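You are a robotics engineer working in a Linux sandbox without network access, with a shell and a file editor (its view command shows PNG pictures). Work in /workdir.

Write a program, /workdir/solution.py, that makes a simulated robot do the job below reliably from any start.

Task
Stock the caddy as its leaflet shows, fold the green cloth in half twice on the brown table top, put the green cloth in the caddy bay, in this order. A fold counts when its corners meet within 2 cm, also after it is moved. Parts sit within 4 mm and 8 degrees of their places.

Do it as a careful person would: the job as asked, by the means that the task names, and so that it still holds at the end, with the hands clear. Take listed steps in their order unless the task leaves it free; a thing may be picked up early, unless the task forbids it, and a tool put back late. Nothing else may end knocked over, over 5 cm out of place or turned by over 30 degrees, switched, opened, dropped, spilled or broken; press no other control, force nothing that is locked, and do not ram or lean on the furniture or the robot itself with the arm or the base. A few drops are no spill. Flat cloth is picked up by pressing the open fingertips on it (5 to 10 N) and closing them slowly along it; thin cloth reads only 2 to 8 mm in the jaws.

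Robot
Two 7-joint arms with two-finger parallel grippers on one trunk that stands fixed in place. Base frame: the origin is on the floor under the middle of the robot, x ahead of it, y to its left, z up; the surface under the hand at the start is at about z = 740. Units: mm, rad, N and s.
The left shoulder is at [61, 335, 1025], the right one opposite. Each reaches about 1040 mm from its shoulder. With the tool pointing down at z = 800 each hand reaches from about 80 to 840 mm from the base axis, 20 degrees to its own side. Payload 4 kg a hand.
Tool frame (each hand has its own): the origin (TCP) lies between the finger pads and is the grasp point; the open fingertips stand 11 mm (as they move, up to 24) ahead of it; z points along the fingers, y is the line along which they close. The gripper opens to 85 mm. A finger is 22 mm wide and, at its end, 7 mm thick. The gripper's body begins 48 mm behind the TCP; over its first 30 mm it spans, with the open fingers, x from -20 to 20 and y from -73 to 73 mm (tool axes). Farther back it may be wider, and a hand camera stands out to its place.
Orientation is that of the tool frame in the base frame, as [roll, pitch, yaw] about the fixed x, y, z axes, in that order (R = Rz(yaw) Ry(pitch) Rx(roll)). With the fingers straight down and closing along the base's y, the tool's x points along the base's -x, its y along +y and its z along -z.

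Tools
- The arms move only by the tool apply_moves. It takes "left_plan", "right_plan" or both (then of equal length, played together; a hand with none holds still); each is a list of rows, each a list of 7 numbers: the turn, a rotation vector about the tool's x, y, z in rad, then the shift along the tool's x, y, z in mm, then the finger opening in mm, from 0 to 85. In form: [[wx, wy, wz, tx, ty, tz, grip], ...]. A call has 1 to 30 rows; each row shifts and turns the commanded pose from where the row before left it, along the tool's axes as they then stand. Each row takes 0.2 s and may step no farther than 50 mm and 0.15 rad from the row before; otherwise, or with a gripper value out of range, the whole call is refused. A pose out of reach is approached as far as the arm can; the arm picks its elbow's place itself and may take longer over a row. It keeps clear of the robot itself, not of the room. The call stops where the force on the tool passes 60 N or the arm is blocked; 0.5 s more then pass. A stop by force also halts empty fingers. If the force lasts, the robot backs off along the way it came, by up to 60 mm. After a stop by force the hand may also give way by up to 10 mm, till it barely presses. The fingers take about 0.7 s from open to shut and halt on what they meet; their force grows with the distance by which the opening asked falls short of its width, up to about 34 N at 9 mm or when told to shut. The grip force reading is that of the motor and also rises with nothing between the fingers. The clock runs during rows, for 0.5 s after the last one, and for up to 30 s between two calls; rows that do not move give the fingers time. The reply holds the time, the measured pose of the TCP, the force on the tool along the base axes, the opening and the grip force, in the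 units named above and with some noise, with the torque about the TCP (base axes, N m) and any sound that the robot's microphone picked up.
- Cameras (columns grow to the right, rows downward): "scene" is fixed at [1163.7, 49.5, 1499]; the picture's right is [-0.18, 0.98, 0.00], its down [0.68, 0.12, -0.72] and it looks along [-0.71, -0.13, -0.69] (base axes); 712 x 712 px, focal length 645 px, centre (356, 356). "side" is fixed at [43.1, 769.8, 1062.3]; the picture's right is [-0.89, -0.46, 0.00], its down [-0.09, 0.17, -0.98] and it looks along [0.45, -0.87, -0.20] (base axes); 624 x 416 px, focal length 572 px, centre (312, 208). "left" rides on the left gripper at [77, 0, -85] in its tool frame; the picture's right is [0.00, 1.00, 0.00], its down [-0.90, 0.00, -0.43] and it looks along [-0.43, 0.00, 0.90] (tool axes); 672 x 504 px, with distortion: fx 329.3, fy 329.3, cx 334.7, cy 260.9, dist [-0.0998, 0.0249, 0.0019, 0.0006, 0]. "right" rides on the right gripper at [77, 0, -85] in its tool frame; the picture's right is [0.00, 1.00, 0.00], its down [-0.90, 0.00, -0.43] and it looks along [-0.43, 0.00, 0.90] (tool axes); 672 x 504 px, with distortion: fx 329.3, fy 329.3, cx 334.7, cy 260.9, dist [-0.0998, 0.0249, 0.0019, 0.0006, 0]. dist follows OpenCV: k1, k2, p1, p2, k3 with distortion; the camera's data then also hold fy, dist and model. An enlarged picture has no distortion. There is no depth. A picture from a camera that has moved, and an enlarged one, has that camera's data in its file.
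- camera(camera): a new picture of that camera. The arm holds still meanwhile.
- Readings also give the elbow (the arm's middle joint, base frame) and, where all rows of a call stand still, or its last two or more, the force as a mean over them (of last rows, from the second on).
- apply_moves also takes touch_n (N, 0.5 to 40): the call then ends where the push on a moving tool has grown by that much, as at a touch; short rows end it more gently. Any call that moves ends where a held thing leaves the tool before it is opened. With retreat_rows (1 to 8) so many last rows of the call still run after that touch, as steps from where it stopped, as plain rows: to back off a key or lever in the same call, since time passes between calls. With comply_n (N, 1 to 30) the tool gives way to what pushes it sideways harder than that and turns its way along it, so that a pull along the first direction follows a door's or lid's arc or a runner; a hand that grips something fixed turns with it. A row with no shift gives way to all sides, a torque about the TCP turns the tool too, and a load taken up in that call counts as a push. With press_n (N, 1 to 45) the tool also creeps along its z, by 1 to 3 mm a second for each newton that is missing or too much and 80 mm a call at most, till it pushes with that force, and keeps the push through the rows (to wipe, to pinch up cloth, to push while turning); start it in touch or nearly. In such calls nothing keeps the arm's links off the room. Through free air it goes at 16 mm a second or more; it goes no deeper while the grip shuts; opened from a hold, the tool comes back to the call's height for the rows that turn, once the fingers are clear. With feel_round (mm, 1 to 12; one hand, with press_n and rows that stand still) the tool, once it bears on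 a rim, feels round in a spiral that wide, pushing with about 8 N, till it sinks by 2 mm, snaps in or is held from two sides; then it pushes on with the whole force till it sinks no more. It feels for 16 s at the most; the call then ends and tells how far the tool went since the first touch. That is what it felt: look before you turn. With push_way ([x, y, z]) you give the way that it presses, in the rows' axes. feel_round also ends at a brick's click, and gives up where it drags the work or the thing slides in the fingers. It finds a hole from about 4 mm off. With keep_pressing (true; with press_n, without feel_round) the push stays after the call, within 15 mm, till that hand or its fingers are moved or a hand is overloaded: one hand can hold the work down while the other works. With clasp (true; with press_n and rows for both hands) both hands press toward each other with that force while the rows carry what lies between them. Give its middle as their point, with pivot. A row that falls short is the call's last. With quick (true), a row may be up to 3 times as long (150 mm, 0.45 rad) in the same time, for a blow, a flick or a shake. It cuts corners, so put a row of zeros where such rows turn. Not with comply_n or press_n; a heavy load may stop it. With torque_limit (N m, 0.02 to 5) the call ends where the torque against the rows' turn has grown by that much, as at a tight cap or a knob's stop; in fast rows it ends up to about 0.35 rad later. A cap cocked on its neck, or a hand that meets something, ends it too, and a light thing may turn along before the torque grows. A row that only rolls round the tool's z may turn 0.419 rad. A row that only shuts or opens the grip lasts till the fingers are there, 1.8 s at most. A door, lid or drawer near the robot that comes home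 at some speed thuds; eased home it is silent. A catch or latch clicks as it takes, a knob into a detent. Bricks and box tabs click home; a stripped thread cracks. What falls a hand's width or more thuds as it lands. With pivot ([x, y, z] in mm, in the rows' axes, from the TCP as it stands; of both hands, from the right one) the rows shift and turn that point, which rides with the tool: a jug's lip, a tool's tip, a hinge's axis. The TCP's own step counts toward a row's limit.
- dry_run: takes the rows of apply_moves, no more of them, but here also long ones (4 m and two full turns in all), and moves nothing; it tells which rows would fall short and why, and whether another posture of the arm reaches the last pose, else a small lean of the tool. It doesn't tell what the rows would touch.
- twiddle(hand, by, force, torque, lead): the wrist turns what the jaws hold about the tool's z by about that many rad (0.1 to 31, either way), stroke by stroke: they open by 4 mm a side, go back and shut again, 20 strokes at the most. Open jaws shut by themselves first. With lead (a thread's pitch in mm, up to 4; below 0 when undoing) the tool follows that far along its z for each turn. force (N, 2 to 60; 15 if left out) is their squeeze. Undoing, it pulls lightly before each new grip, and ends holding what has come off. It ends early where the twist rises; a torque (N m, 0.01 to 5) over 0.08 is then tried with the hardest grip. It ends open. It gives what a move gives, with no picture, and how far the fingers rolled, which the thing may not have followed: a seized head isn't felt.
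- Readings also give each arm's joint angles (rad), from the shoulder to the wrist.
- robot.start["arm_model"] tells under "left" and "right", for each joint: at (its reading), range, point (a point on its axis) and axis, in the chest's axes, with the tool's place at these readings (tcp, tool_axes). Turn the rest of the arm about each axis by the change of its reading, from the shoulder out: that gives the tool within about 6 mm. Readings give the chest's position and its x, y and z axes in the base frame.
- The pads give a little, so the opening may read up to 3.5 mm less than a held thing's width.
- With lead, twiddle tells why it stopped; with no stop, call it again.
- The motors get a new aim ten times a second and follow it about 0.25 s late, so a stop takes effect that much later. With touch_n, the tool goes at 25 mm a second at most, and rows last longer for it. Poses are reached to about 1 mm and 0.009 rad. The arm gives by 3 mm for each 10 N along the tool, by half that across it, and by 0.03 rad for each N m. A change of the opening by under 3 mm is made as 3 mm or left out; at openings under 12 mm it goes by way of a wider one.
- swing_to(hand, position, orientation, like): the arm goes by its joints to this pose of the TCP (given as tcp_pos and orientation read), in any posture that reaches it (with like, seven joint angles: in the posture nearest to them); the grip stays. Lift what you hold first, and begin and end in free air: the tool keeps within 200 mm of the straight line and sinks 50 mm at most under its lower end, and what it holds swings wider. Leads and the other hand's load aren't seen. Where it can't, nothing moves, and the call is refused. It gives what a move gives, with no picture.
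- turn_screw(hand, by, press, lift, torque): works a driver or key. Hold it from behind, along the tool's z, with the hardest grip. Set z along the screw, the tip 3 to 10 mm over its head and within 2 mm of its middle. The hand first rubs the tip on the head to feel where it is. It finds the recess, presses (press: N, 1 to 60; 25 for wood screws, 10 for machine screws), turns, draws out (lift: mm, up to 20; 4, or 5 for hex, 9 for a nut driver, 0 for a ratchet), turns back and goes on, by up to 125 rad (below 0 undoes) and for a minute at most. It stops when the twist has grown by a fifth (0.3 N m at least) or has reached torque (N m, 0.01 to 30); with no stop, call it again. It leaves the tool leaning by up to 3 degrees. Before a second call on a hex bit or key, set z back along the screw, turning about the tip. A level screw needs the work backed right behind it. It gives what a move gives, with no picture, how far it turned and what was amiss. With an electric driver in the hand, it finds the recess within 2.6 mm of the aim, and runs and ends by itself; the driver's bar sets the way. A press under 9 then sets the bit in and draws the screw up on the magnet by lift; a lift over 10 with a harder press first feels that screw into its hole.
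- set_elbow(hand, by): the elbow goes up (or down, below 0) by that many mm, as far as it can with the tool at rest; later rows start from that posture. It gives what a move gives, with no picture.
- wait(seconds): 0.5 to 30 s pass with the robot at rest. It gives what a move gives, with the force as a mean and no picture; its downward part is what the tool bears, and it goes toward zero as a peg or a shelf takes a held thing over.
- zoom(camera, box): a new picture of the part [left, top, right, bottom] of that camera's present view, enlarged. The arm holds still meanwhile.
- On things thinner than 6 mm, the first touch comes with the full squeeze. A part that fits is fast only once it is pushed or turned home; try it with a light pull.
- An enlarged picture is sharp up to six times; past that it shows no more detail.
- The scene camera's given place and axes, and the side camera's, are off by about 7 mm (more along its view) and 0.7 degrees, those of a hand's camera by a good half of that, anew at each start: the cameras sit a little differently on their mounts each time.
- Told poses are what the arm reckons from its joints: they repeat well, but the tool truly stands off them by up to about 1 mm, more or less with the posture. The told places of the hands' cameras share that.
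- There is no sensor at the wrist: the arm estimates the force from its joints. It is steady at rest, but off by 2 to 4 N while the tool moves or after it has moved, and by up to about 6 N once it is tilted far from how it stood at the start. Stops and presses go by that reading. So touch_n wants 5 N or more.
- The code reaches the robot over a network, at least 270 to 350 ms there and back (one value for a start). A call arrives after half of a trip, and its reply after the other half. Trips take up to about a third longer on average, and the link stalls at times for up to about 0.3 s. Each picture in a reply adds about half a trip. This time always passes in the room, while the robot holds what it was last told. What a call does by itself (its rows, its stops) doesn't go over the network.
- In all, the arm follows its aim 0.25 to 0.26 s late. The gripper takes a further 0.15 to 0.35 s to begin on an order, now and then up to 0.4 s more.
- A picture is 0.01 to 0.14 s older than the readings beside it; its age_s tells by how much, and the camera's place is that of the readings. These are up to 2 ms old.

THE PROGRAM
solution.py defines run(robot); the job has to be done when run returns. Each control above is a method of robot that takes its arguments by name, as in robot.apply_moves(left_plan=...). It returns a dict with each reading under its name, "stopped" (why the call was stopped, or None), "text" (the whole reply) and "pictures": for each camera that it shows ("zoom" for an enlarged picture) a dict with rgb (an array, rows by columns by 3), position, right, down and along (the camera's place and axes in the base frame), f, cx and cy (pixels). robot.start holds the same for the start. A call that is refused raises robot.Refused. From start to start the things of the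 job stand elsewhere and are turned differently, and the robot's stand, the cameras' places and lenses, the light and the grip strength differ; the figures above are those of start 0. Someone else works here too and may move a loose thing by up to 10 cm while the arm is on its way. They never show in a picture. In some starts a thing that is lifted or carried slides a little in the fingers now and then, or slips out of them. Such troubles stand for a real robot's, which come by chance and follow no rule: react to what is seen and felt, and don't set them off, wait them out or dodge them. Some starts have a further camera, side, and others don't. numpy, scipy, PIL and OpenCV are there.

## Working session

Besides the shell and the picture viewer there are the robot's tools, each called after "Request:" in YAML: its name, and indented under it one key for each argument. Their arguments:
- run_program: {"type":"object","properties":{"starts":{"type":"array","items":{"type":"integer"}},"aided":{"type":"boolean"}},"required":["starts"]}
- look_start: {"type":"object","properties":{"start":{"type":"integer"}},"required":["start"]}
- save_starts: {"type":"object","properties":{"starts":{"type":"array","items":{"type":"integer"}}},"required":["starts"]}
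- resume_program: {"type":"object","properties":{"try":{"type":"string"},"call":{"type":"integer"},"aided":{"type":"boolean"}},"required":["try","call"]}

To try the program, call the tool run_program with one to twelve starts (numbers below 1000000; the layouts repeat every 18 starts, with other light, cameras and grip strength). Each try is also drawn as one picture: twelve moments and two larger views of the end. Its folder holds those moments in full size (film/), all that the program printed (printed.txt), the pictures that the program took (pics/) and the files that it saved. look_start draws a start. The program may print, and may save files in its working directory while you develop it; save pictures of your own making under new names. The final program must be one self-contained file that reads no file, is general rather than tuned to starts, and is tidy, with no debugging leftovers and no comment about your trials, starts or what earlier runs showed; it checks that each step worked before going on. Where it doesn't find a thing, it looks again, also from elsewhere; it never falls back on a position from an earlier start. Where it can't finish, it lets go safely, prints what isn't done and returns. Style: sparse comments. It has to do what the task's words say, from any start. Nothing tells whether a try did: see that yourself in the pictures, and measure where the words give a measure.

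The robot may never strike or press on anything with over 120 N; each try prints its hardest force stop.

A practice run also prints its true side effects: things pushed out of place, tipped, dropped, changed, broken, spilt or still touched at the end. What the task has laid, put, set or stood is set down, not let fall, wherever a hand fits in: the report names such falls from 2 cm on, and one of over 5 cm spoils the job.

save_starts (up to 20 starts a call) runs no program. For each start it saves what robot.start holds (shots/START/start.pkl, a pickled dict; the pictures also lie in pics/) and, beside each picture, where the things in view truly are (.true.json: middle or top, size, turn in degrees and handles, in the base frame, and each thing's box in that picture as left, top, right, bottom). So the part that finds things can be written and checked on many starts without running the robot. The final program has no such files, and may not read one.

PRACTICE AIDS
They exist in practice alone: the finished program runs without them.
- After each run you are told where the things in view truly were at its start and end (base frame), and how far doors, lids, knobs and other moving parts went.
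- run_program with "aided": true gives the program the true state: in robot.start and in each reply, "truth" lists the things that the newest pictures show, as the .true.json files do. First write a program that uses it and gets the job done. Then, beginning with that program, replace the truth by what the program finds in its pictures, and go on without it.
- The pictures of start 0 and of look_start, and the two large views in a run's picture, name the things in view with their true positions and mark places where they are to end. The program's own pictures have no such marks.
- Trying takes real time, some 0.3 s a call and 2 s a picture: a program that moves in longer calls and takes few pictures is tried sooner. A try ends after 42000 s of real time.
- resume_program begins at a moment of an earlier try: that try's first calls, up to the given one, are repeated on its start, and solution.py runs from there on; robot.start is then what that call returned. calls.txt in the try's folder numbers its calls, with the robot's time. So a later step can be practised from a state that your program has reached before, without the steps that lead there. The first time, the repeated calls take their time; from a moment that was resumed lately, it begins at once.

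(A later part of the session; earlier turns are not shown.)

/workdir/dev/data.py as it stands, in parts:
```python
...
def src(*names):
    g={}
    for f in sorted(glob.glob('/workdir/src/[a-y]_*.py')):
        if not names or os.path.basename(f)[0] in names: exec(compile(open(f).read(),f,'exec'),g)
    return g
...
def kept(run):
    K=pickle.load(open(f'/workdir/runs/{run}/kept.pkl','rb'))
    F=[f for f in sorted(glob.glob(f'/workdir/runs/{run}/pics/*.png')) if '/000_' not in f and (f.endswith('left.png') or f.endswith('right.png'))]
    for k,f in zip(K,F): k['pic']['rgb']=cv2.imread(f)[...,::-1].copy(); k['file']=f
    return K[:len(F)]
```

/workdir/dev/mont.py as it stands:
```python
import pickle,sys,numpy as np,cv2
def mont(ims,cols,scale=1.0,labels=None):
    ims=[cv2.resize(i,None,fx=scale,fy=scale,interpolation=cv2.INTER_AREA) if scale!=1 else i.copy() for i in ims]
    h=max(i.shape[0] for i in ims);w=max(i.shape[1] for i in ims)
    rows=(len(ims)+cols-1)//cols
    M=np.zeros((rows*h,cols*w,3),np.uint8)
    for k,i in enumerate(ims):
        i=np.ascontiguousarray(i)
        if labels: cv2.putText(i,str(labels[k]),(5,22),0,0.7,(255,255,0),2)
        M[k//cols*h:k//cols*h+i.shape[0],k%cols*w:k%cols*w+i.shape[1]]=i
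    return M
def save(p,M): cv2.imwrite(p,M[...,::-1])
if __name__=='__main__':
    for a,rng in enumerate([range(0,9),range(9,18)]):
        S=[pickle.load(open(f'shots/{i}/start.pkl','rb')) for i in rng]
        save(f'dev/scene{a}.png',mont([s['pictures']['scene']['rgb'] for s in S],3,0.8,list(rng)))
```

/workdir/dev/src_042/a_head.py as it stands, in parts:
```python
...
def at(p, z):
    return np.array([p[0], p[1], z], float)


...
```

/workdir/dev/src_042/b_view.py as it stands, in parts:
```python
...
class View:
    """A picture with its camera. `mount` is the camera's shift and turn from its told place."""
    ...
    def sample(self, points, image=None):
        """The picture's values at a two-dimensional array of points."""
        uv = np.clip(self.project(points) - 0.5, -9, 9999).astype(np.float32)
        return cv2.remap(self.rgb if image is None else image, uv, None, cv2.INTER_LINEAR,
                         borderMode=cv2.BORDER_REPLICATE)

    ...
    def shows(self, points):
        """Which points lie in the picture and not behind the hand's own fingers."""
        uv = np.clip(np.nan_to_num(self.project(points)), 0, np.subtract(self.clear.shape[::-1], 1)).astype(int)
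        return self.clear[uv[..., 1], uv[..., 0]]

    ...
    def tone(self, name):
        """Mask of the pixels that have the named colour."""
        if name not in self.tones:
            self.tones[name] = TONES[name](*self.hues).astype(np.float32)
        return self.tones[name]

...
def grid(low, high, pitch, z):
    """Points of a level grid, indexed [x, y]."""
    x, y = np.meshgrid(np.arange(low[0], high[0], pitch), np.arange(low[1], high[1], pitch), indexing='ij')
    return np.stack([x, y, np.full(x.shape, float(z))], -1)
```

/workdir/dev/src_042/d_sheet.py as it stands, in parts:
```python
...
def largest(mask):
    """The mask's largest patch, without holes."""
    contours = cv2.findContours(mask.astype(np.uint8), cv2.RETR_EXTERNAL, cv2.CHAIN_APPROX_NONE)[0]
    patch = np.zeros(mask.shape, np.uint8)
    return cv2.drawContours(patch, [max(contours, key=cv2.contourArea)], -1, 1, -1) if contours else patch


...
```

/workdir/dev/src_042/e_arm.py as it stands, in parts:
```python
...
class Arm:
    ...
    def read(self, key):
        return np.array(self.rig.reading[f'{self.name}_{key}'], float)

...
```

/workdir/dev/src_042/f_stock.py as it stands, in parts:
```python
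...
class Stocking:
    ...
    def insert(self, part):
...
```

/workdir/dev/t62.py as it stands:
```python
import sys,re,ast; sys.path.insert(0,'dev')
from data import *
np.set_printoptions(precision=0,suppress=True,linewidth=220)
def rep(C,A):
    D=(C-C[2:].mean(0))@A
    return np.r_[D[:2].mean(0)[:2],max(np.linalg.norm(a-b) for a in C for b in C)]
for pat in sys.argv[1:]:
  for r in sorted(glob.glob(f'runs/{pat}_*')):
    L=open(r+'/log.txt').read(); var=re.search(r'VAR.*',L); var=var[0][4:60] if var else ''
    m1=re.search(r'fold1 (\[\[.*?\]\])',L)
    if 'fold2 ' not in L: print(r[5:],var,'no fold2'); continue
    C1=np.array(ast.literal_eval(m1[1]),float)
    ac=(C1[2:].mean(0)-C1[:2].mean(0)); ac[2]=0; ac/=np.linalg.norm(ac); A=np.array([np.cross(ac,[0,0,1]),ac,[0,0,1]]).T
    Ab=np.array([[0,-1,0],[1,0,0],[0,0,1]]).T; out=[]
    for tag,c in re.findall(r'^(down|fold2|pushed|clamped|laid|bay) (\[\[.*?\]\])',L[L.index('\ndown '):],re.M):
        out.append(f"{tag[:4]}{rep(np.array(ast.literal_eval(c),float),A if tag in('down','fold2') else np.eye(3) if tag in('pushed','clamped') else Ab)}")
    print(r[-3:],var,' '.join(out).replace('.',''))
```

```bash
cd /workdir; cat dev/shim.py; cat src/d_sheet.py
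```

```text
# ---- dev shim
import builtins, time, pickle
np.set_printoptions(precision=1, suppress=True, linewidth=200)
LOG = open('log.txt', 'w'); T0 = time.time(); KEPT = []; _TR = {}
def note(*a): builtins.print(*a, file=LOG, flush=True)
def TRUTH(rig):
    for t in rig.reading.get('truth') or []: _TR[t['name']] = t
    return _TR
def keep(arm, picture):
    KEPT.append(dict(hand=arm.name, pic={k: v for k, v in picture.items() if k != 'rgb'}, mount=arm.mount.copy(), width=arm.width,
                     pos=arm.position, axes=arm.axes, time=arm.rig.reading['time_s'], truth={k: v for k, v in TRUTH(arm.rig).items() if 'mailer' not in k}))
    pickle.dump(KEPT, open('kept.pkl', 'wb'))
def told(rig, part, foot, tag):
    t = TRUTH(rig).get(part.name)
    if t: note('  ', tag, part.name[:6], 'pic', len(KEPT) - 1, 'err', None if foot is None else foot + part.axis * part.height / 2 - t['centre'], 'tilt', t.get('tilt'), 't', rig.reading['time_s'])
LAY={0: [440, 133, 1047], 1: [513, 178, 1006], 2: [452, 84, 1089], 3: [518, 167, 1016], 4: [451, 91, 1085], 5: [507, 197, 997], 6: [376, 18, 991], 7: [498, 218, 982], 8: [450, 91, 1073], 9: [456, 56, 983], 10: [453, 77, 1071], 11: [376, -6, 1084], 12: [534, 100, 1018], 13: [375, 29, 1032], 14: [512, 181, 1012], 15: [432, 159, 1090], 16: [453, 82, 1039], 17: [376, 10, 1022]}
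def layout(robot):
    p=np.array(robot.start['left_tcp_pos']); return min(LAY,key=lambda k:np.linalg.norm(p-LAY[k]))
def true_corners(rig): return np.array(TRUTH(rig)['green cloth']['own_corners'])
def gaps(rig, tag):
    if 'green cloth' not in TRUTH(rig): return note(tag, 't', rig.reading['time_s'])
    C = true_corners(rig); t = TRUTH(rig)['green cloth']
    note(tag, C.astype(int).tolist(), np.array([np.linalg.norm(C[i]-C[j]) for i, j in [(0,1),(3,2),(0,3),(1,2),(0,2),(1,3)]]).round().astype(int), t['top_z'], t['lies_open'], 't', rig.reading['time_s'], 'wall', round(time.time()-T0))
def peek(rig, P, half=170, cam='scene'):
    pic = rig.robot.start['pictures'].get(cam)
    if pic is None: return
    v = View(pic); u = v.project(P); k = half * v.focal[0] / v.local(P)[2]; H, W = pic['rgb'].shape[:2]
    box = [int(max(0, u[0]-k)), int(max(0, u[1]-k)), int(min(W, u[0]+k)), int(min(H, u[1]+k))]
    if box[2] - box[0] > 20 and box[3] - box[1] > 20: rig.robot.zoom(camera=cam, box=box)
CAD = {0:(570,-308),1:(617,-214),2:(559,-338),3:(586,-272),4:(513,-364),5:(610,-221),6:(521,-358),7:(538,-224),8:(556,-333),9:(604,-321),10:(553,-318),11:(550,-361),12:(587,-319),13:(600,-366),14:(668,-265),15:(571,-253),16:(568,-298),17:(545,-367)}
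def layout(rig): return min(CAD, key=lambda k: dist(CAD[k], TRUTH(rig)['blue caddy']['centre']))
def AIDED(rig): return 'green cloth' in TRUTH(rig)
def nadir(arm, p, yaw, tag):
    if not np.isfinite(p).all(): return
    arm.fly(arm.pulled_in(at(p, TABLE + 135) + 77 * heading(yaw)), yaw); arm.look(); note(tag, len(KEPT) - 1, p.round(1).tolist())
def flap(rig, tag):
    if AIDED(rig):
        arm = rig.right; note('FLAP', tag, ((true_corners(rig) - arm.position) @ arm.axes - 24 * Z).round().astype(int).tolist())
# ---------------------------------------------------------------- the cloth

CLOTH = np.array([305.0, 365.0])


def disc(radius):
    return cv2.getStructuringElement(cv2.MORPH_ELLIPSE, (2 * radius + 1,) * 2)


def largest(mask):
    """The mask's largest patch, without holes."""
    contours = cv2.findContours(mask.astype(np.uint8), cv2.RETR_EXTERNAL, cv2.CHAIN_APPROX_NONE)[0]
    patch = np.zeros(mask.shape, np.uint8)
    return cv2.drawContours(patch, [max(contours, key=cv2.contourArea)], -1, 1, -1) if contours else patch


def spot_cloth(views):
    """The middle of the green that the pictures show on the table, or None."""
    cells = grid((280, -600), (1000, 750), 4, TABLE)
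    green = sum(v.sample(cells, v.tone('green')) * v.shows(cells) for v in views) > 0.5
    patch = cells[largest(cv2.morphologyEx(green.astype(np.uint8), cv2.MORPH_CLOSE, disc(2))) > 0]
    return patch.mean(0) if len(patch) > 300 else None


class Sheet:
    """The cloth's outline in one picture, laid on the height z: a point for each square millimetre."""

    def __init__(self, view, around, z=TABLE + 1.5):
        cells = grid(around - 380, around + 380, 1, z)
        shown = view.shows(cells)
        green = (view.sample(cells, view.tone('green')) > 0.5) & shown
        green = largest(cv2.morphologyEx(cv2.morphologyEx(green.astype(np.uint8), cv2.MORPH_CLOSE, disc(5)),
                                         cv2.MORPH_OPEN, disc(2)))
        if green.sum() < 3000:
            raise Mishap('the cloth is not in view')
        # A pale stripe may run along the edge; it is less red than the table.
        red, near = view.sample(cells, view.hues[0]), cv2.dilate(green, disc(6)) > 0
        table = np.percentile(red[(cv2.dilate(green, disc(14)) > 0) & ~near & shown], 70)
        pale = (red < table - 0.17) & (view.sample(cells, view.hues[1]) < 0.05) & near & shown
        self.view, self.cells, self.mask = view, cells, largest(pale | (green > 0))
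        self.points = cells[self.mask > 0]
        self.centre, self.area = self.points.mean(0), len(self.points)

    def edge(self, origin, way):
        """Where the line from the origin along `way` leaves the cloth."""
        offsets = self.points - origin
        along = (offsets @ way)[abs(offsets @ np.cross(Z, way)) < 8]
        if len(along) < 200:
            raise Mishap('the cloth lies oddly')
        return origin + way * (np.sort(along)[-48:].mean() + 1.5)

    def unmoved(self, view, near, radius):
        """Whether a later picture shows the outline still in its place round that point."""
        close = (np.linalg.norm((self.cells - near)[..., :2], axis=-1) < radius) & view.shows(self.cells)
        green = view.sample(self.cells, view.tone('green'))
        inner, outer = (change(self.mask, disc(8)) != change(self.mask, disc(20)) for change in (cv2.erode, cv2.dilate))
        note('  unmoved', (inner & close).sum(), green[inner & close].mean(), green[outer & close].mean())  #dev
        return green[inner & close].sum() > 0.8 * (inner & close).sum() > 400 and green[outer & close].mean() < 0.1

    def turn(self):
        """The direction of the sides that run most nearly away from the robot."""
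        return wrap(np.radians(cv2.minAreaRect(self.points[:, :2].astype(np.float32))[2]), np.pi / 2)

    def corners(self, turn):
        """Near right, far right, far left and near left; NaN for one that is hidden."""
        found = []
        for way in (heading(turn + np.pi / 4 * k) for k in (-3, -1, 1, 3)):
            corner = self.points[np.argpartition(self.points @ way, -100)[-100:]].mean(0) + 6 * way
            found.append(corner if self.view.shows(corner + 9 * ring(8)).all() else np.full(3, np.nan))
        return np.array(found)


def sound_corners(corners):
    """The flat cloth's corners, with one that is hidden or rucked up rebuilt from the rest. None if they don't fit."""
    sides = np.roll(corners, -1, 0) - corners
    misfit = np.nan_to_num(abs(np.linalg.norm(sides, axis=1) - np.tile(CLOTH, 2)), nan=99)
    if np.all(misfit < 9):
        return corners
    loose = [k for k in range(4) if misfit[k - 3] < 9 and misfit[k - 2] < 9]
    if not loose:
        return None
    k, corners = min(loose, key=lambda k: abs(sides[k - 3] @ sides[k - 2])), corners.copy()
    corners[k] = corners[k - 1] + corners[k - 3] - corners[k - 2]
    return corners


def calibrate_on_cloth(sheets, mount):
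    """Sets the camera's `mount` so that its pictures of the flat cloth agree. Gives the corners, or None."""
    turn = sheets[0].turn()
    rays = [s.view.local(s.corners(turn)) for s in sheets]

    def lifted(x):
        seen = np.array([s.view.lift(r, TABLE + 1.5, x) for s, r in zip(sheets, rays)])
        return seen, np.nansum(seen, 0) / np.where(np.isfinite(seen).any(0), np.isfinite(seen).sum(0), np.nan)

    def misses(x):
        seen, corners = lifted(x)
        sides = np.linalg.norm(corners - np.roll(corners, -1, 0), axis=1) - np.tile(CLOTH, 2)
        return np.nan_to_num(np.r_[(seen - corners)[..., :2].ravel(), sides, x / MOUNT_SPREAD * 0.7])

    x = least_squares(misses, mount, loss='soft_l1', x_scale=MOUNT_SPREAD).x
    fit = least_squares(misses, x, loss='cauchy', x_scale=MOUNT_SPREAD)
    seen, corners = lifted(fit.x)
    if (np.linalg.norm(seen - corners, axis=-1) < 3).sum() < 8:
        return None
    mount[:] = fit.x
    return sound_corners(corners)


def front_edge(views, cloth):
    """The table's edge between the cloth and the robot, a line that all views show: a point on it, and its normal."""
    best = (0, None, None)
    for turn in np.arange(-0.12, 0.121, 0.006):
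        cells = at(cloth, 0) + grid((-380, -200), (-100, 200), 1, TABLE)[:, ::5] @ rotation(turn * Z).T
        scores = []
        for view in views:
            shades, shown = view.sample(cells, view.shades), view.shows(cells)
            brown = (view.sample(cells, view.hues[0]) > 0.08)[4:] & shown[4:] & shown[:-4]
            change = np.minimum(np.linalg.norm(shades[4:] - shades[:-4], axis=-1), 20)
            scores.append((change * brown).mean(1))
        score = np.prod(scores, 0)
        k = np.argmax(score)
        if score[k] > best[0]:
            near = slice(max(k - 4, 0), k + 5)
            best = (score[k], np.average(cells[2:-2, 40][near], 0, score[near]), heading(turn))
    note('  edge', round(best[0] ** (1 / 3), 1), best[1], best[2] * 57)  #dev
    return best[1:] if best[0] > 5 ** len(views) else None
```

```bash
cd /workdir; cat dev/data.py | head -60; cat dev/t65.py; ls runs/043_start378/pics | head -80 | tr '\n' ' '
```

```text
import json,glob,pickle,numpy as np,cv2,sys,os
np.set_printoptions(precision=2,suppress=True,linewidth=200)
sys.path.insert(0,'/workdir/dev')
from mont import mont,save
def src(*names):
    g={}
    for f in sorted(glob.glob('/workdir/src/[a-y]_*.py')):
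        if not names or os.path.basename(f)[0] in names: exec(compile(open(f).read(),f,'exec'),g)
    return g
def truth(i):
    T={}
    for f in sorted(glob.glob(f'/workdir/shots/{i}/pics/*.true.json')):
        for t in json.load(open(f))['things']: T[t['name']]=t
    return T
def start(i): return pickle.load(open(f'/workdir/shots/{i}/start.pkl','rb'))
def load(f):
    j=json.load(open(f[:-4]+'.json')); p={k:(np.array(v) if isinstance(v,list) else v) for k,v in j.items()}
    p['rgb']=cv2.imread(f)[...,::-1].copy(); return p
def kept(run):
    K=pickle.load(open(f'/workdir/runs/{run}/kept.pkl','rb'))
    F=[f for f in sorted(glob.glob(f'/workdir/runs/{run}/pics/*.png')) if '/000_' not in f and (f.endswith('left.png') or f.endswith('right.png'))]
    for k,f in zip(K,F): k['pic']['rgb']=cv2.imread(f)[...,::-1].copy(); k['file']=f
    return K[:len(F)]
import sys; sys.path.insert(0,'dev')
from data import *
g=src(); g['note']=lambda *a:None; globals().update(g)
ims=[];lab=[]
for r in sorted(glob.glob(f'runs/{sys.argv[1]}_*')):
    for f in sorted(glob.glob(r+'/pics/*left.png'))[4:]:
        v=View(load(f),None,85); p=spot_cloth([v])
        if p is None or v.told[2]<1000: continue
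        try: s=Sheet(v,p,744)
        except Exception: continue
        if 24000<s.area<36000: break
    else: continue
    a,b=np.meshgrid(np.arange(120,-120,-0.55),np.arange(120,-120,-0.55),indexing='ij')
    im=v.sample(at(s.centre,746)+a[...,None]*X+b[...,None]*Y).astype(np.uint8).copy()
    cv2.line(im,(5,425),(41,425),(255,255,0),2)
    ims.append(im); lab.append(r[-3:])
save('dev/a.png',mont(ims,4,1,lab))
000_left.json 000_left.png 000_right.json 000_right.png 000_scene.json 000_scene.png 000_side.json 000_side.png 006_right.json 006_right.png 008_right.json 008_right.png 011_right.json 011_right.png 013_right.json 013_right.png 016_right.json 016_right.png 021_right.json 021_right.png 025_right.json 025_right.png 031_right.json 031_right.png 034_right.json 034_right.png 036_right.json 036_right.png 041_right.json 041_right.png 044_right.json 044_right.png 050_right.json 050_right.png 053_right.json 053_right.png 055_right.json 055_right.png 060_right.json 060_right.png 063_right.json 063_right.png 069_right.json 069_right.png 071_scene.json 071_scene.png 072_side.json 072_side.png 074_left.json 074_left.png 077_left.json 077_left.png 080_left.json 080_left.png 084_left.json 084_left.png 085_right.json 085_right.png 101_left.json 101_left.png 103_left.json 103_left.png 107_right.json 107_right.png 110_right.json 110_right.png 113_right.json 113_right.png 118_left.json 118_left.png 126_right.json 126_right.png 133_left.json 133_left.png 135_left.json 135_left.png 138_left.json 138_left.png 140_left.json 140_left.png 
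```

```bash
cd /workdir; cat > dev/t67.py <<'E'
import sys,re,ast; sys.path.insert(0,'dev')
from data import *
g=src(); g['note']=lambda *a:None; globals().update(g)
ims=[];lab=[]
for r in sorted(glob.glob(f'runs/{sys.argv[1]}_*')):
    L=open(r+'/log.txt').read(); m=re.search(rf'NADIR {sys.argv[2]} (\d+) (\[.*\])',L)
    if not m: continue
    K=kept(r[5:]); k=K[int(m[1])]; P=np.array(ast.literal_eval(m[2]))
    v=View(k['pic'],k['mount'],85)
    a,b=np.meshgrid(np.arange(50,-50,-0.25),np.arange(50,-50,-0.25),indexing='ij')
    im=v.sample(at(P,752 if sys.argv[2]=='table' else 765)+a[...,None]*X+b[...,None]*Y).astype(np.uint8).copy()
    cv2.line(im,(5,390),(85,390),(255,255,0),2)
    ims.append(im); lab.append(r[-3:]+' '+re.search(r'VAR.*',L)[0][4:])
save('dev/a.png',mont(ims,4,1,lab))
E
python3 dev/t67.py 043 table
```

```text
(no output)
```

View /workdir/dev/a.png

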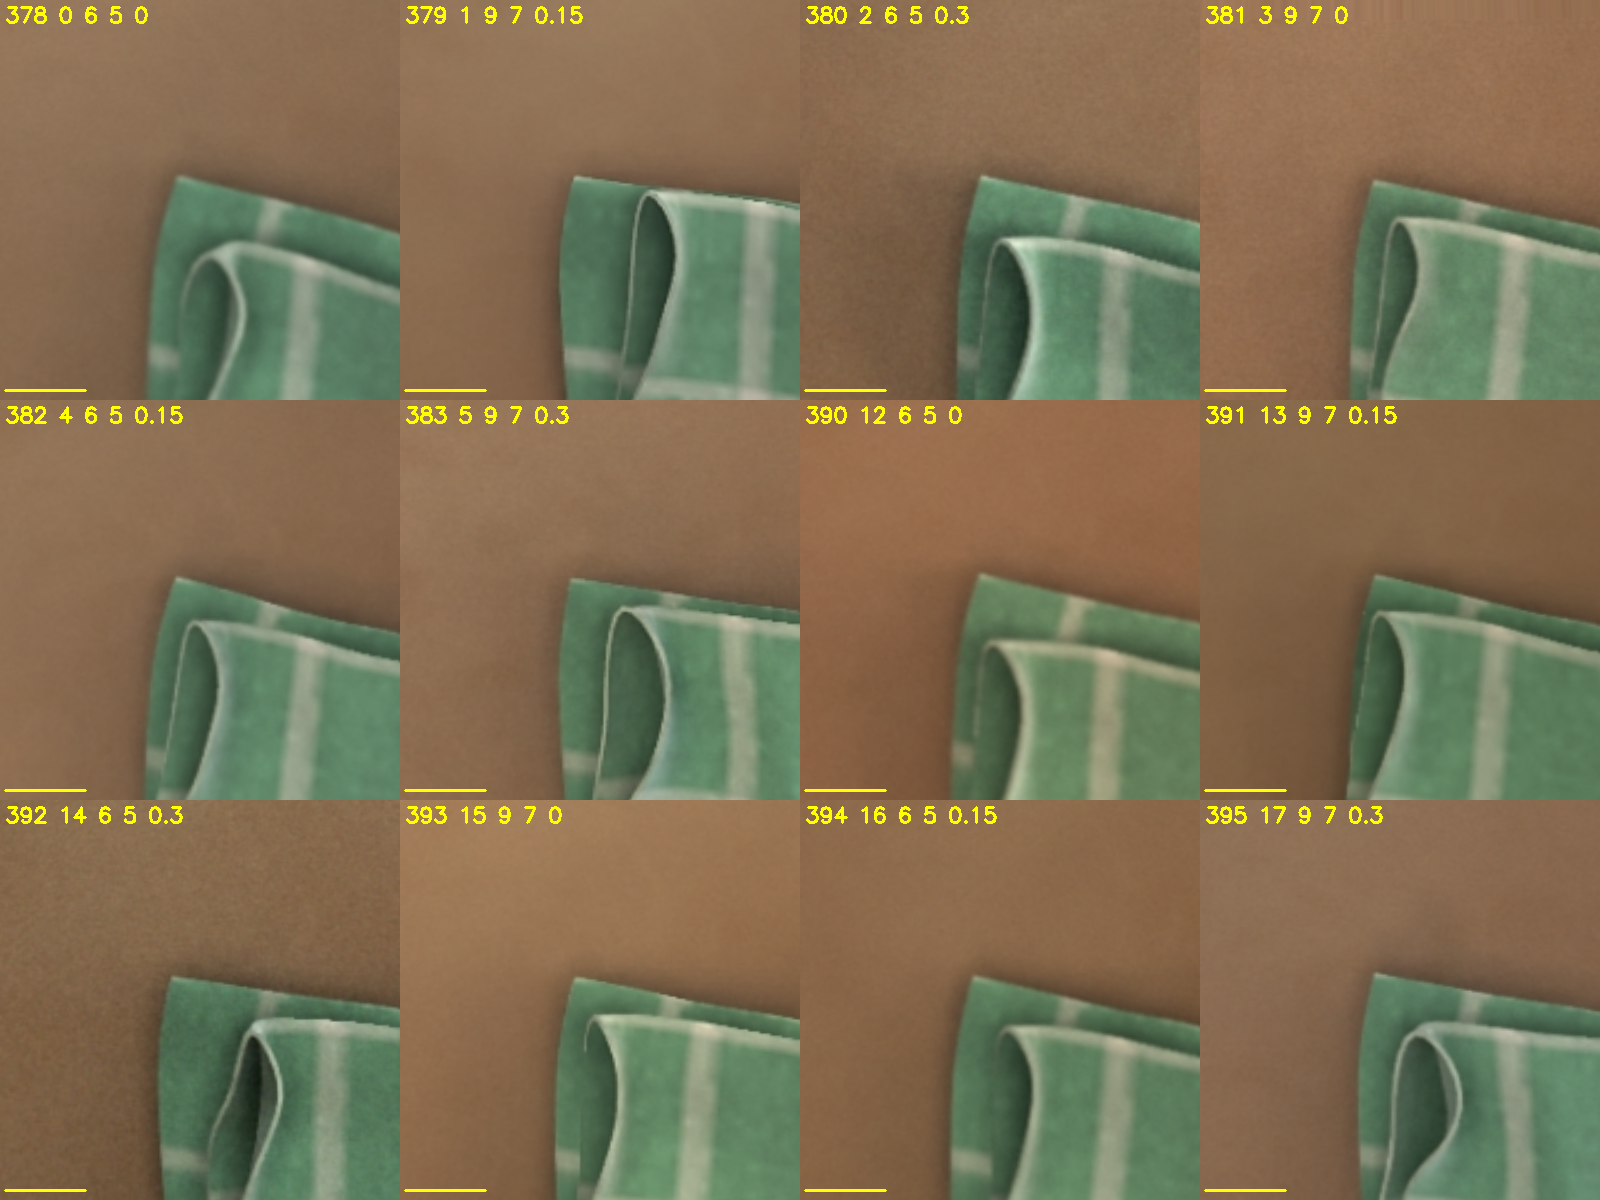

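```bash
cd /workdir; python3 dev/t62.py 043; python3 dev/t67.py 043 bay; cp dev/a.png dev/b.png; cat > dev/t68.py <<'E'
import sys,re,ast; sys.path.insert(0,'dev')
from data import *
g=src(); g['note']=lambda *a:None; globals().update(g)
ims=[];lab=[]
for r in sorted(glob.glob(f'runs/{sys.argv[1]}_*')):
    L=open(r+'/log.txt').read(); m=re.search(rf'NADIR bay (\d+) (\[.*\])',L)
    if not m: continue
    K=kept(r[5:]); k=K[int(m[1])-1]
    v=View(k['pic'],k['mount'],85)
    cells=grid((300,-600),(900,0),3,752); gr=largest((v.sample(cells,v.tone('green'))*v.shows(cells))>0.5); M=cells[gr>0].mean(0)
    a,b=np.meshgrid(np.arange(120,-120,-0.6),np.arange(120,-120,-0.6),indexing='ij')
    im=v.sample(at(M,752)-a[...,None]*Y+b[...,None]*X).astype(np.uint8).copy()
    cv2.line(im,(5,390),(38,390),(255,255,0),2)
    ims.append(im); lab.append(r[-3:]+' '+re.search(r'VAR.*',L)[0][4:])
save('dev/a.png',mont(ims,4,1,lab))
E
python3 dev/t68.py 043
```

```text
378 0 6 5 0 down[-4 -4 30] fold[-9  3 12] push[-8  2 13] clam[-6  3 17] laid[10  8 28] bay[-5  2 11]
379 1 9 7 0.15 down[ 9  0 25] fold[ 3  4 10] push[ 1  4 12] push[-1  5 12] clam[ 4  6 13] laid[14  8 33] bay[ 9  8 14]
380 2 6 5 0.3 down[-3 -5 29] fold[-9  1 13] push[-8  2 12] clam[-7  4 16] laid[ 4 -2 20] bay[ 0  4 11]
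381 3 9 7 0 down[ 4 -1 34] fold[-4  3 11] push[-3  6 12] clam[-0  8 16] laid[ 2  4 13] bay[ 2  8 15]
382 4 6 5 0.15 down[-1 -3 31] fold[-5  6 12] push[-4  9 16] push[-4  9 16] clam[-2 10 18] laid[ 2  8 18] bay[ 1  8 15]
383 5 9 7 0.3 down[ 9 -2 27] fold[ 2  5 10] push[ 0  6 11] clam[ 2  6 12] laid[12  2 17] bay[12  6 18]
390 12 6 5 0 down[-5 -5 29] fold[-10  -1  15] push[-8  3 13] clam[-7  4 18] laid[ 4  5 19] bay[-4  3 12]
391 13 9 7 0.15 down[ 3  4 28] fold[-3 13 18] push[-2 12 18] clam[-3 14 19] laid[ 1 11 18] bay[ 4 14 20]
392 14 6 5 0.3 down[ 2 -3 27] fold[-4 -0  8] push[-3  4 10] push[-4  5 12] clam[-1  6 12] laid[ 6  3 15] bay[ 4  4 14]
393 15 9 7 0 down[ 1  5 25] fold[-2 10 15] push[-2 11 16] clam[-2 11 17] clam[-2 12 18] push[-0 12 18] push[-2 12 18] clam[-8 14 32] push[-6 12 20]
394 16 6 5 0.15 down[ 2 -5 40] fold[-3  5 11] push[-3  4 11] clam[-2  6 13] laid[ 4  4 16] bay[ 2  6 12]
395 17 9 7 0.3 down[ 2 -1 29] fold[-6  2 11] push[-1 12 19] clam[-2 14 21] laid[ 8  8 19] bay[ 6 12 22]
```

View /workdir/dev/a.png

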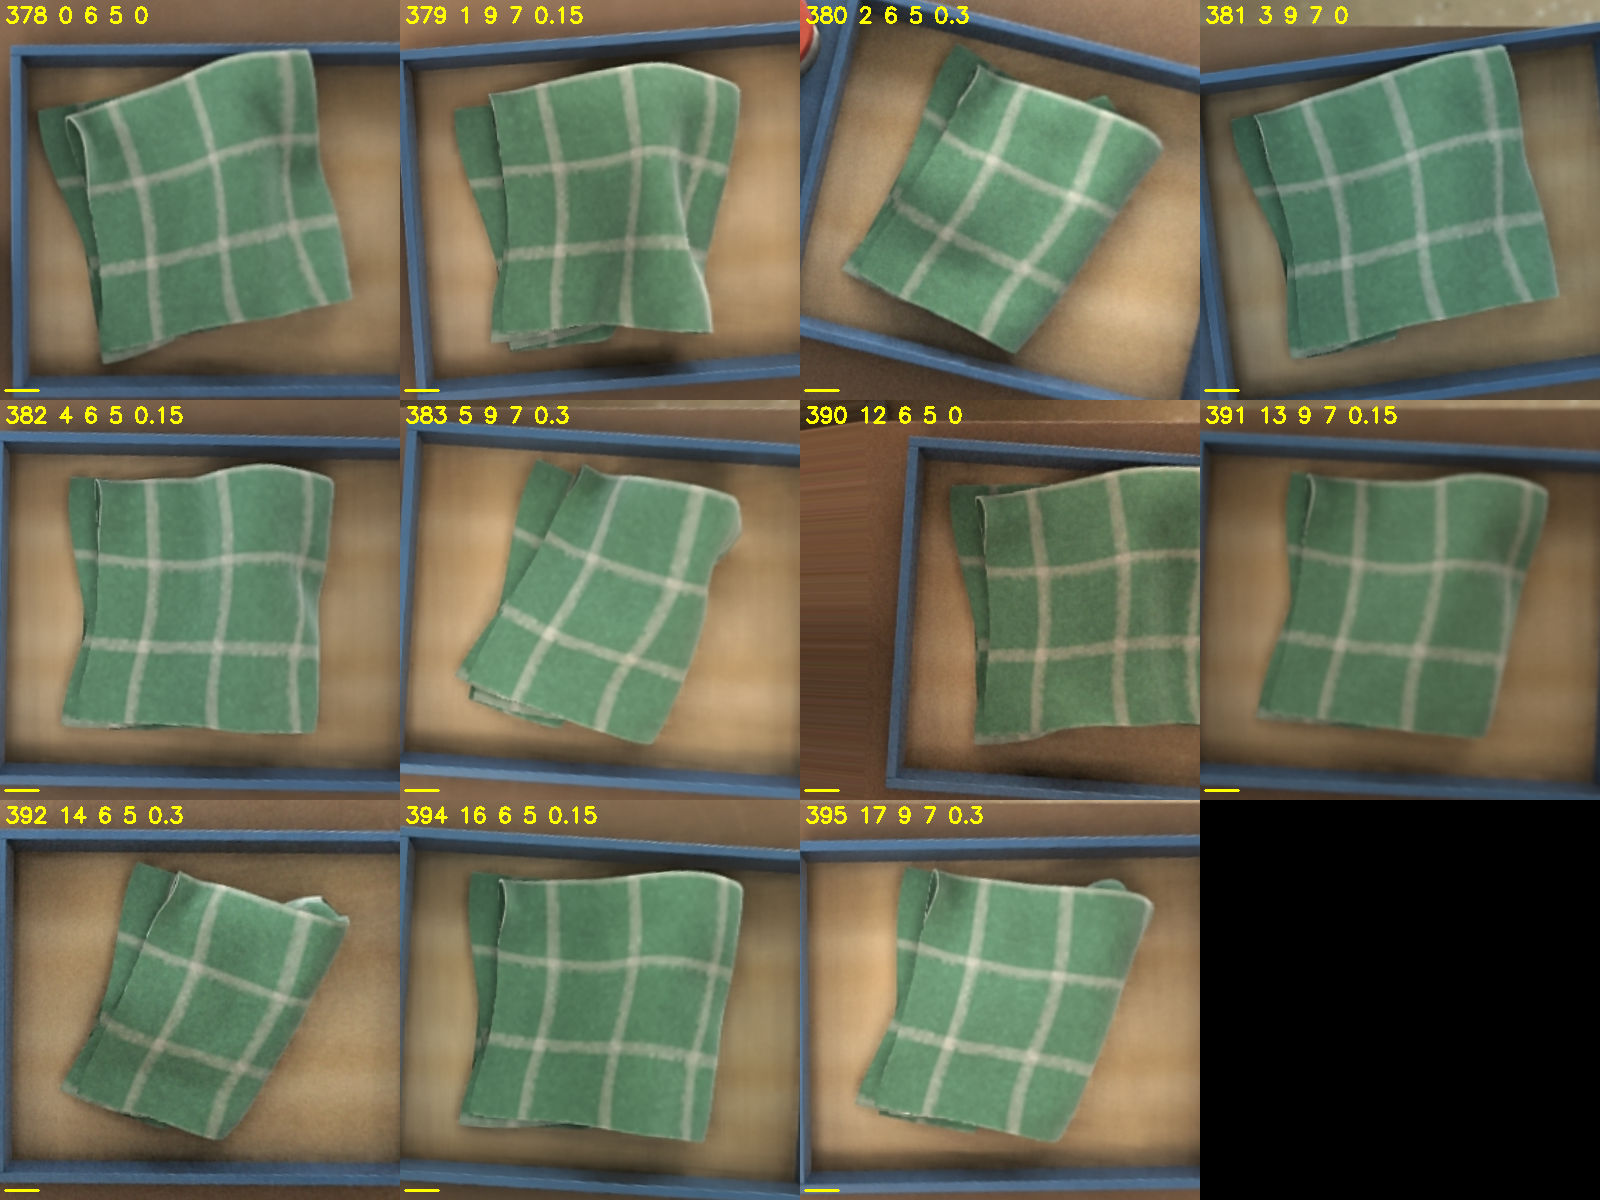

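View /workdir/dev/b.png

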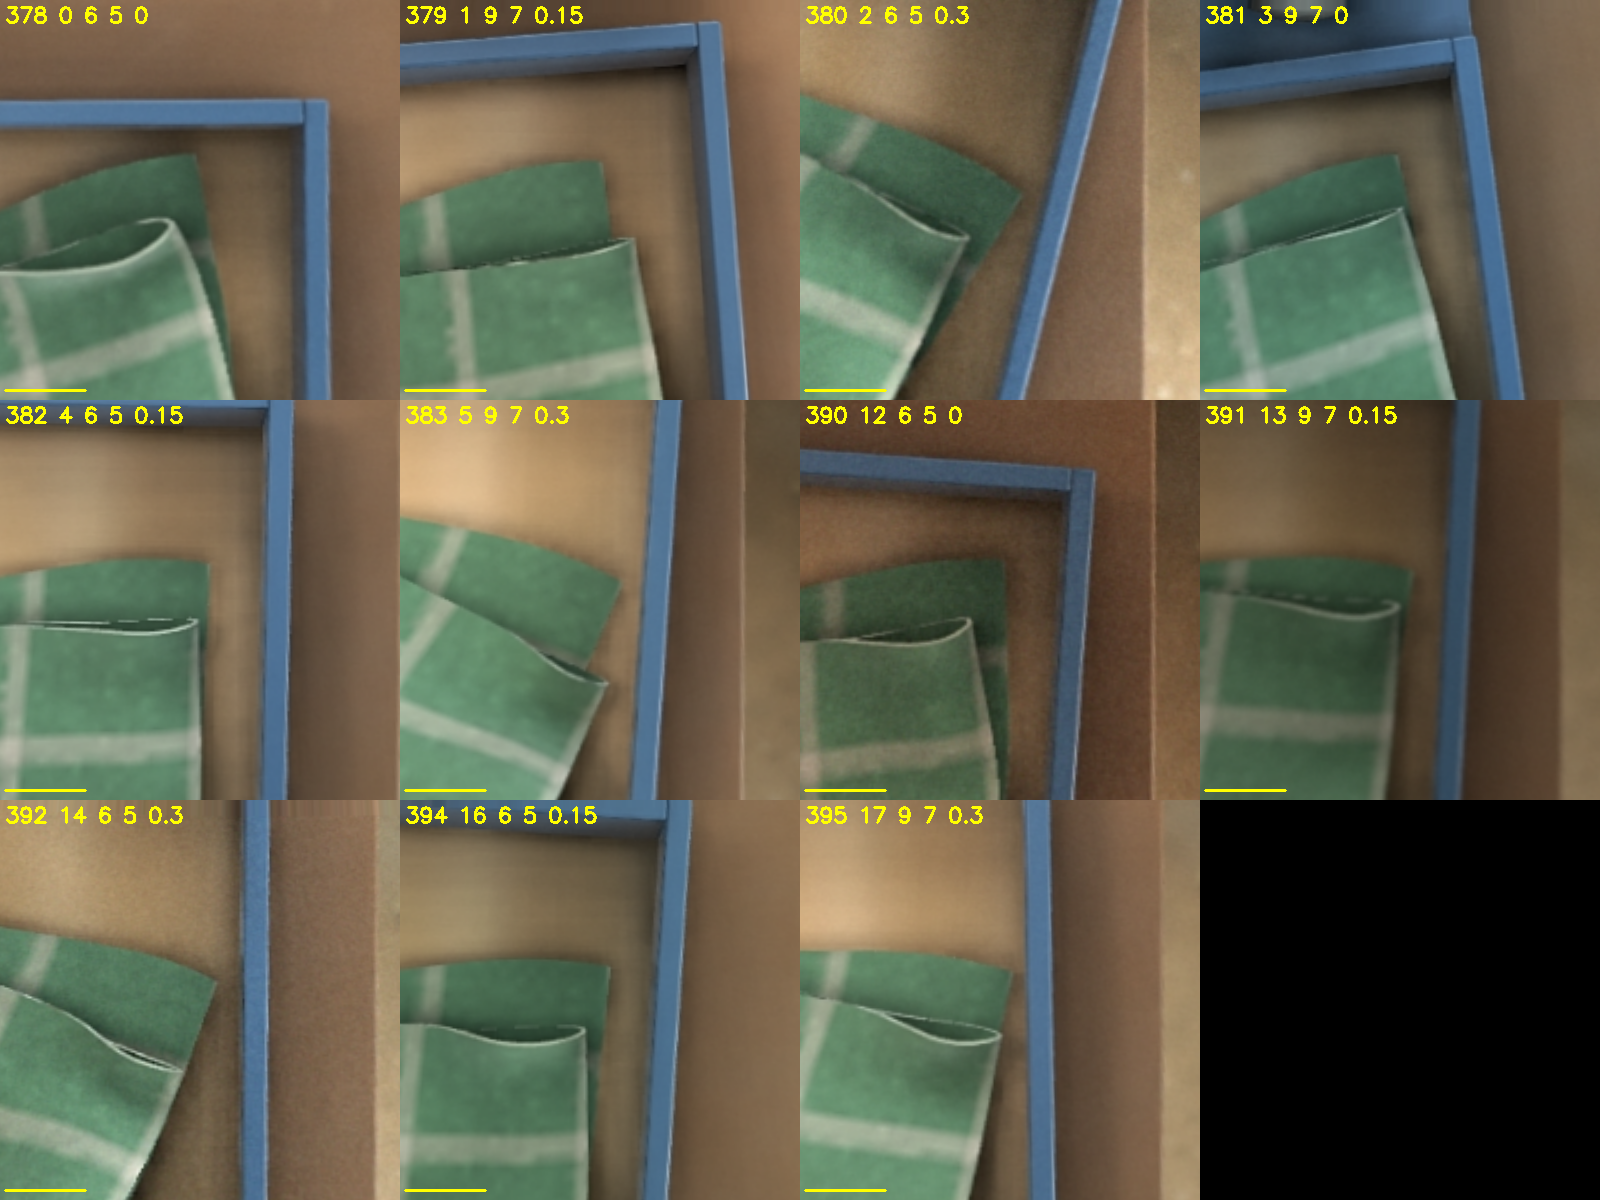

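```bash
cd /workdir; sed -n 1,45p runs/043_start380/log.txt | cut -c1-220; sed -n 25,50p runs/043_start380/calls.txt | cut -c1-200; cat runs/043_start380/printed.txt
```

```text
VAR 2 6 5 0.3
STEP find the caddy t 0.0 wall 0
    flat filler [0. 0. 1.] 0.97 1.97
    flat roller [0. 0. 1.] 0.88 1.43
    flat stain  [0. 0. 1.] 0.87 1.48
   spot [0. 0. 1.] filler pic 2 err [1.7 0.6 0. ] tilt 0 t 27.1
   spot [0. 0. 1.] roller pic 2 err [5.6 2.9 0. ] tilt 0 t 27.1
   spot [0. 0. 1.] stain  pic 2 err [1.3 0.6 0. ] tilt 0 t 27.1
STEP seat the filler tub t 27.1 wall 94
  grasp merit 60
   measure 1.00 0.99 filler pic 3 err [ 1.4 -0.4  0. ] tilt 0 t 33.2
   measure 0.97 0.98 filler pic 4 err [ 1.1 -0.5  0. ] tilt 0 t 35.1
grip filler tub 48.8 21.1 tilt 0.0 yaw 3.4
   measure 1.00 0.99 filler pic 5 err [ 0.4 -0.9  0. ] tilt 0 t 41.6
  route 9 9 48 48 48 48 48 48 48 48 48
  in hand [-0.3  0.   0.2] [ 0. -0. -0.] 0.97 48.8
   held filler pic 6 err [ 1.2 -0.8 -0.8] tilt 0 t 47.6
  caddy [ 0.  -0.7  0. ]
  down False [-0.1 -0.3 -0.5] [ 0.5 -0.3  0.3]
  caddy None
   sits 0.98 [ 5.  -4.  -0.1] filler pic 7 err [ 0.9 -1.9 -0.1] tilt 0 t 54.7
  caddy [14.3 -4.6  0. ]
    flat filler [0. 0. 1.] 0.98 1.98
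    lean filler 1.48 1.49 [-0.1  0.1  1. ]
    flat roller [0. 0. 1.] 0.86 1.52
    flat stain  [-0.3 -0.9  0. ] 0.33 0.35
    lean stain  0 0 None
   spot [0. 0. 1.] filler pic 10 err [ 0.3 -0.9  0. ] tilt 0 t 67.9
   spot [0. 0. 1.] roller pic 10 err [1.9 4.7 0. ] tilt 0 t 67.9
   spot None stain  pic 10 err None tilt 0 t 67.9
  caddy [ 0.4 -0.8  0. ]
   sits 0.95 [ 0.8  0.  -0. ] filler pic 11 err [ 0.9 -1.7 -0. ] tilt 0 t 83.3
STEP seat the roller sleeve t 83.3 wall 293
  grasp merit 58
   measure 0.65 0.86 roller pic 12 err [ 0.3 -0.1  0. ] tilt 0 t 86.9
   measure 0.62 0.88 roller pic 13 err [ 0.  -0.4  0. ] tilt 0 t 89.4
grip roller sleeve 33.5 24.4 tilt 0.0 yaw 5.76
   measure 0.43 0.90 roller pic 14 err [ 0.6 -0.1  0. ] tilt 0 t 97.3
  route 8 8 8 47 47 47 47 47 84 84 84
  in hand [-0.5  0.  -0.2] [-0.2  0.1  0. ] 0.8 33.5
   held roller pic 15 err [ 0.3 -0.3 -0.4] tilt 0 t 101.7
  caddy [-0.1 -0.3  0. ]
  down False [ 0.3  0.2 -0.3] [0.3 1.  0.8]
  caddy [ 0.3 -0.1  0. ]
   sits 0.83 [ 0.1 -0.5  0. ] roller pic 16 err [-0.3 -0.3  0.1] tilt 0 t 109.8
25 59.4 s apply_moves
26 59.7 s camera
27 63.6 s apply_moves
28 64.0 s camera
29 67.9 s apply_moves
30 68.2 s camera
31 82.2 s apply_moves
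32 83.3 s apply_moves
33 83.7 s camera
34 86.9 s apply_moves
35 87.3 s camera
36 89.4 s apply_moves
37 89.7 s camera
38 91.8 s apply_moves
39 94.7 s apply_moves
40 97.3 s apply_moves
41 97.7 s camera
42 101.7 s apply_moves
43 102.0 s camera
44 103.3 s apply_moves
45 107.0 s apply_moves
46 108.5 s apply_moves
47 109.8 s apply_moves
48 110.1 s camera
49 115.0 s apply_moves
50 115.4 s camera
Stopped, because the cloth does not lie neatly in the bay. Not done: lay it in the bay.
```

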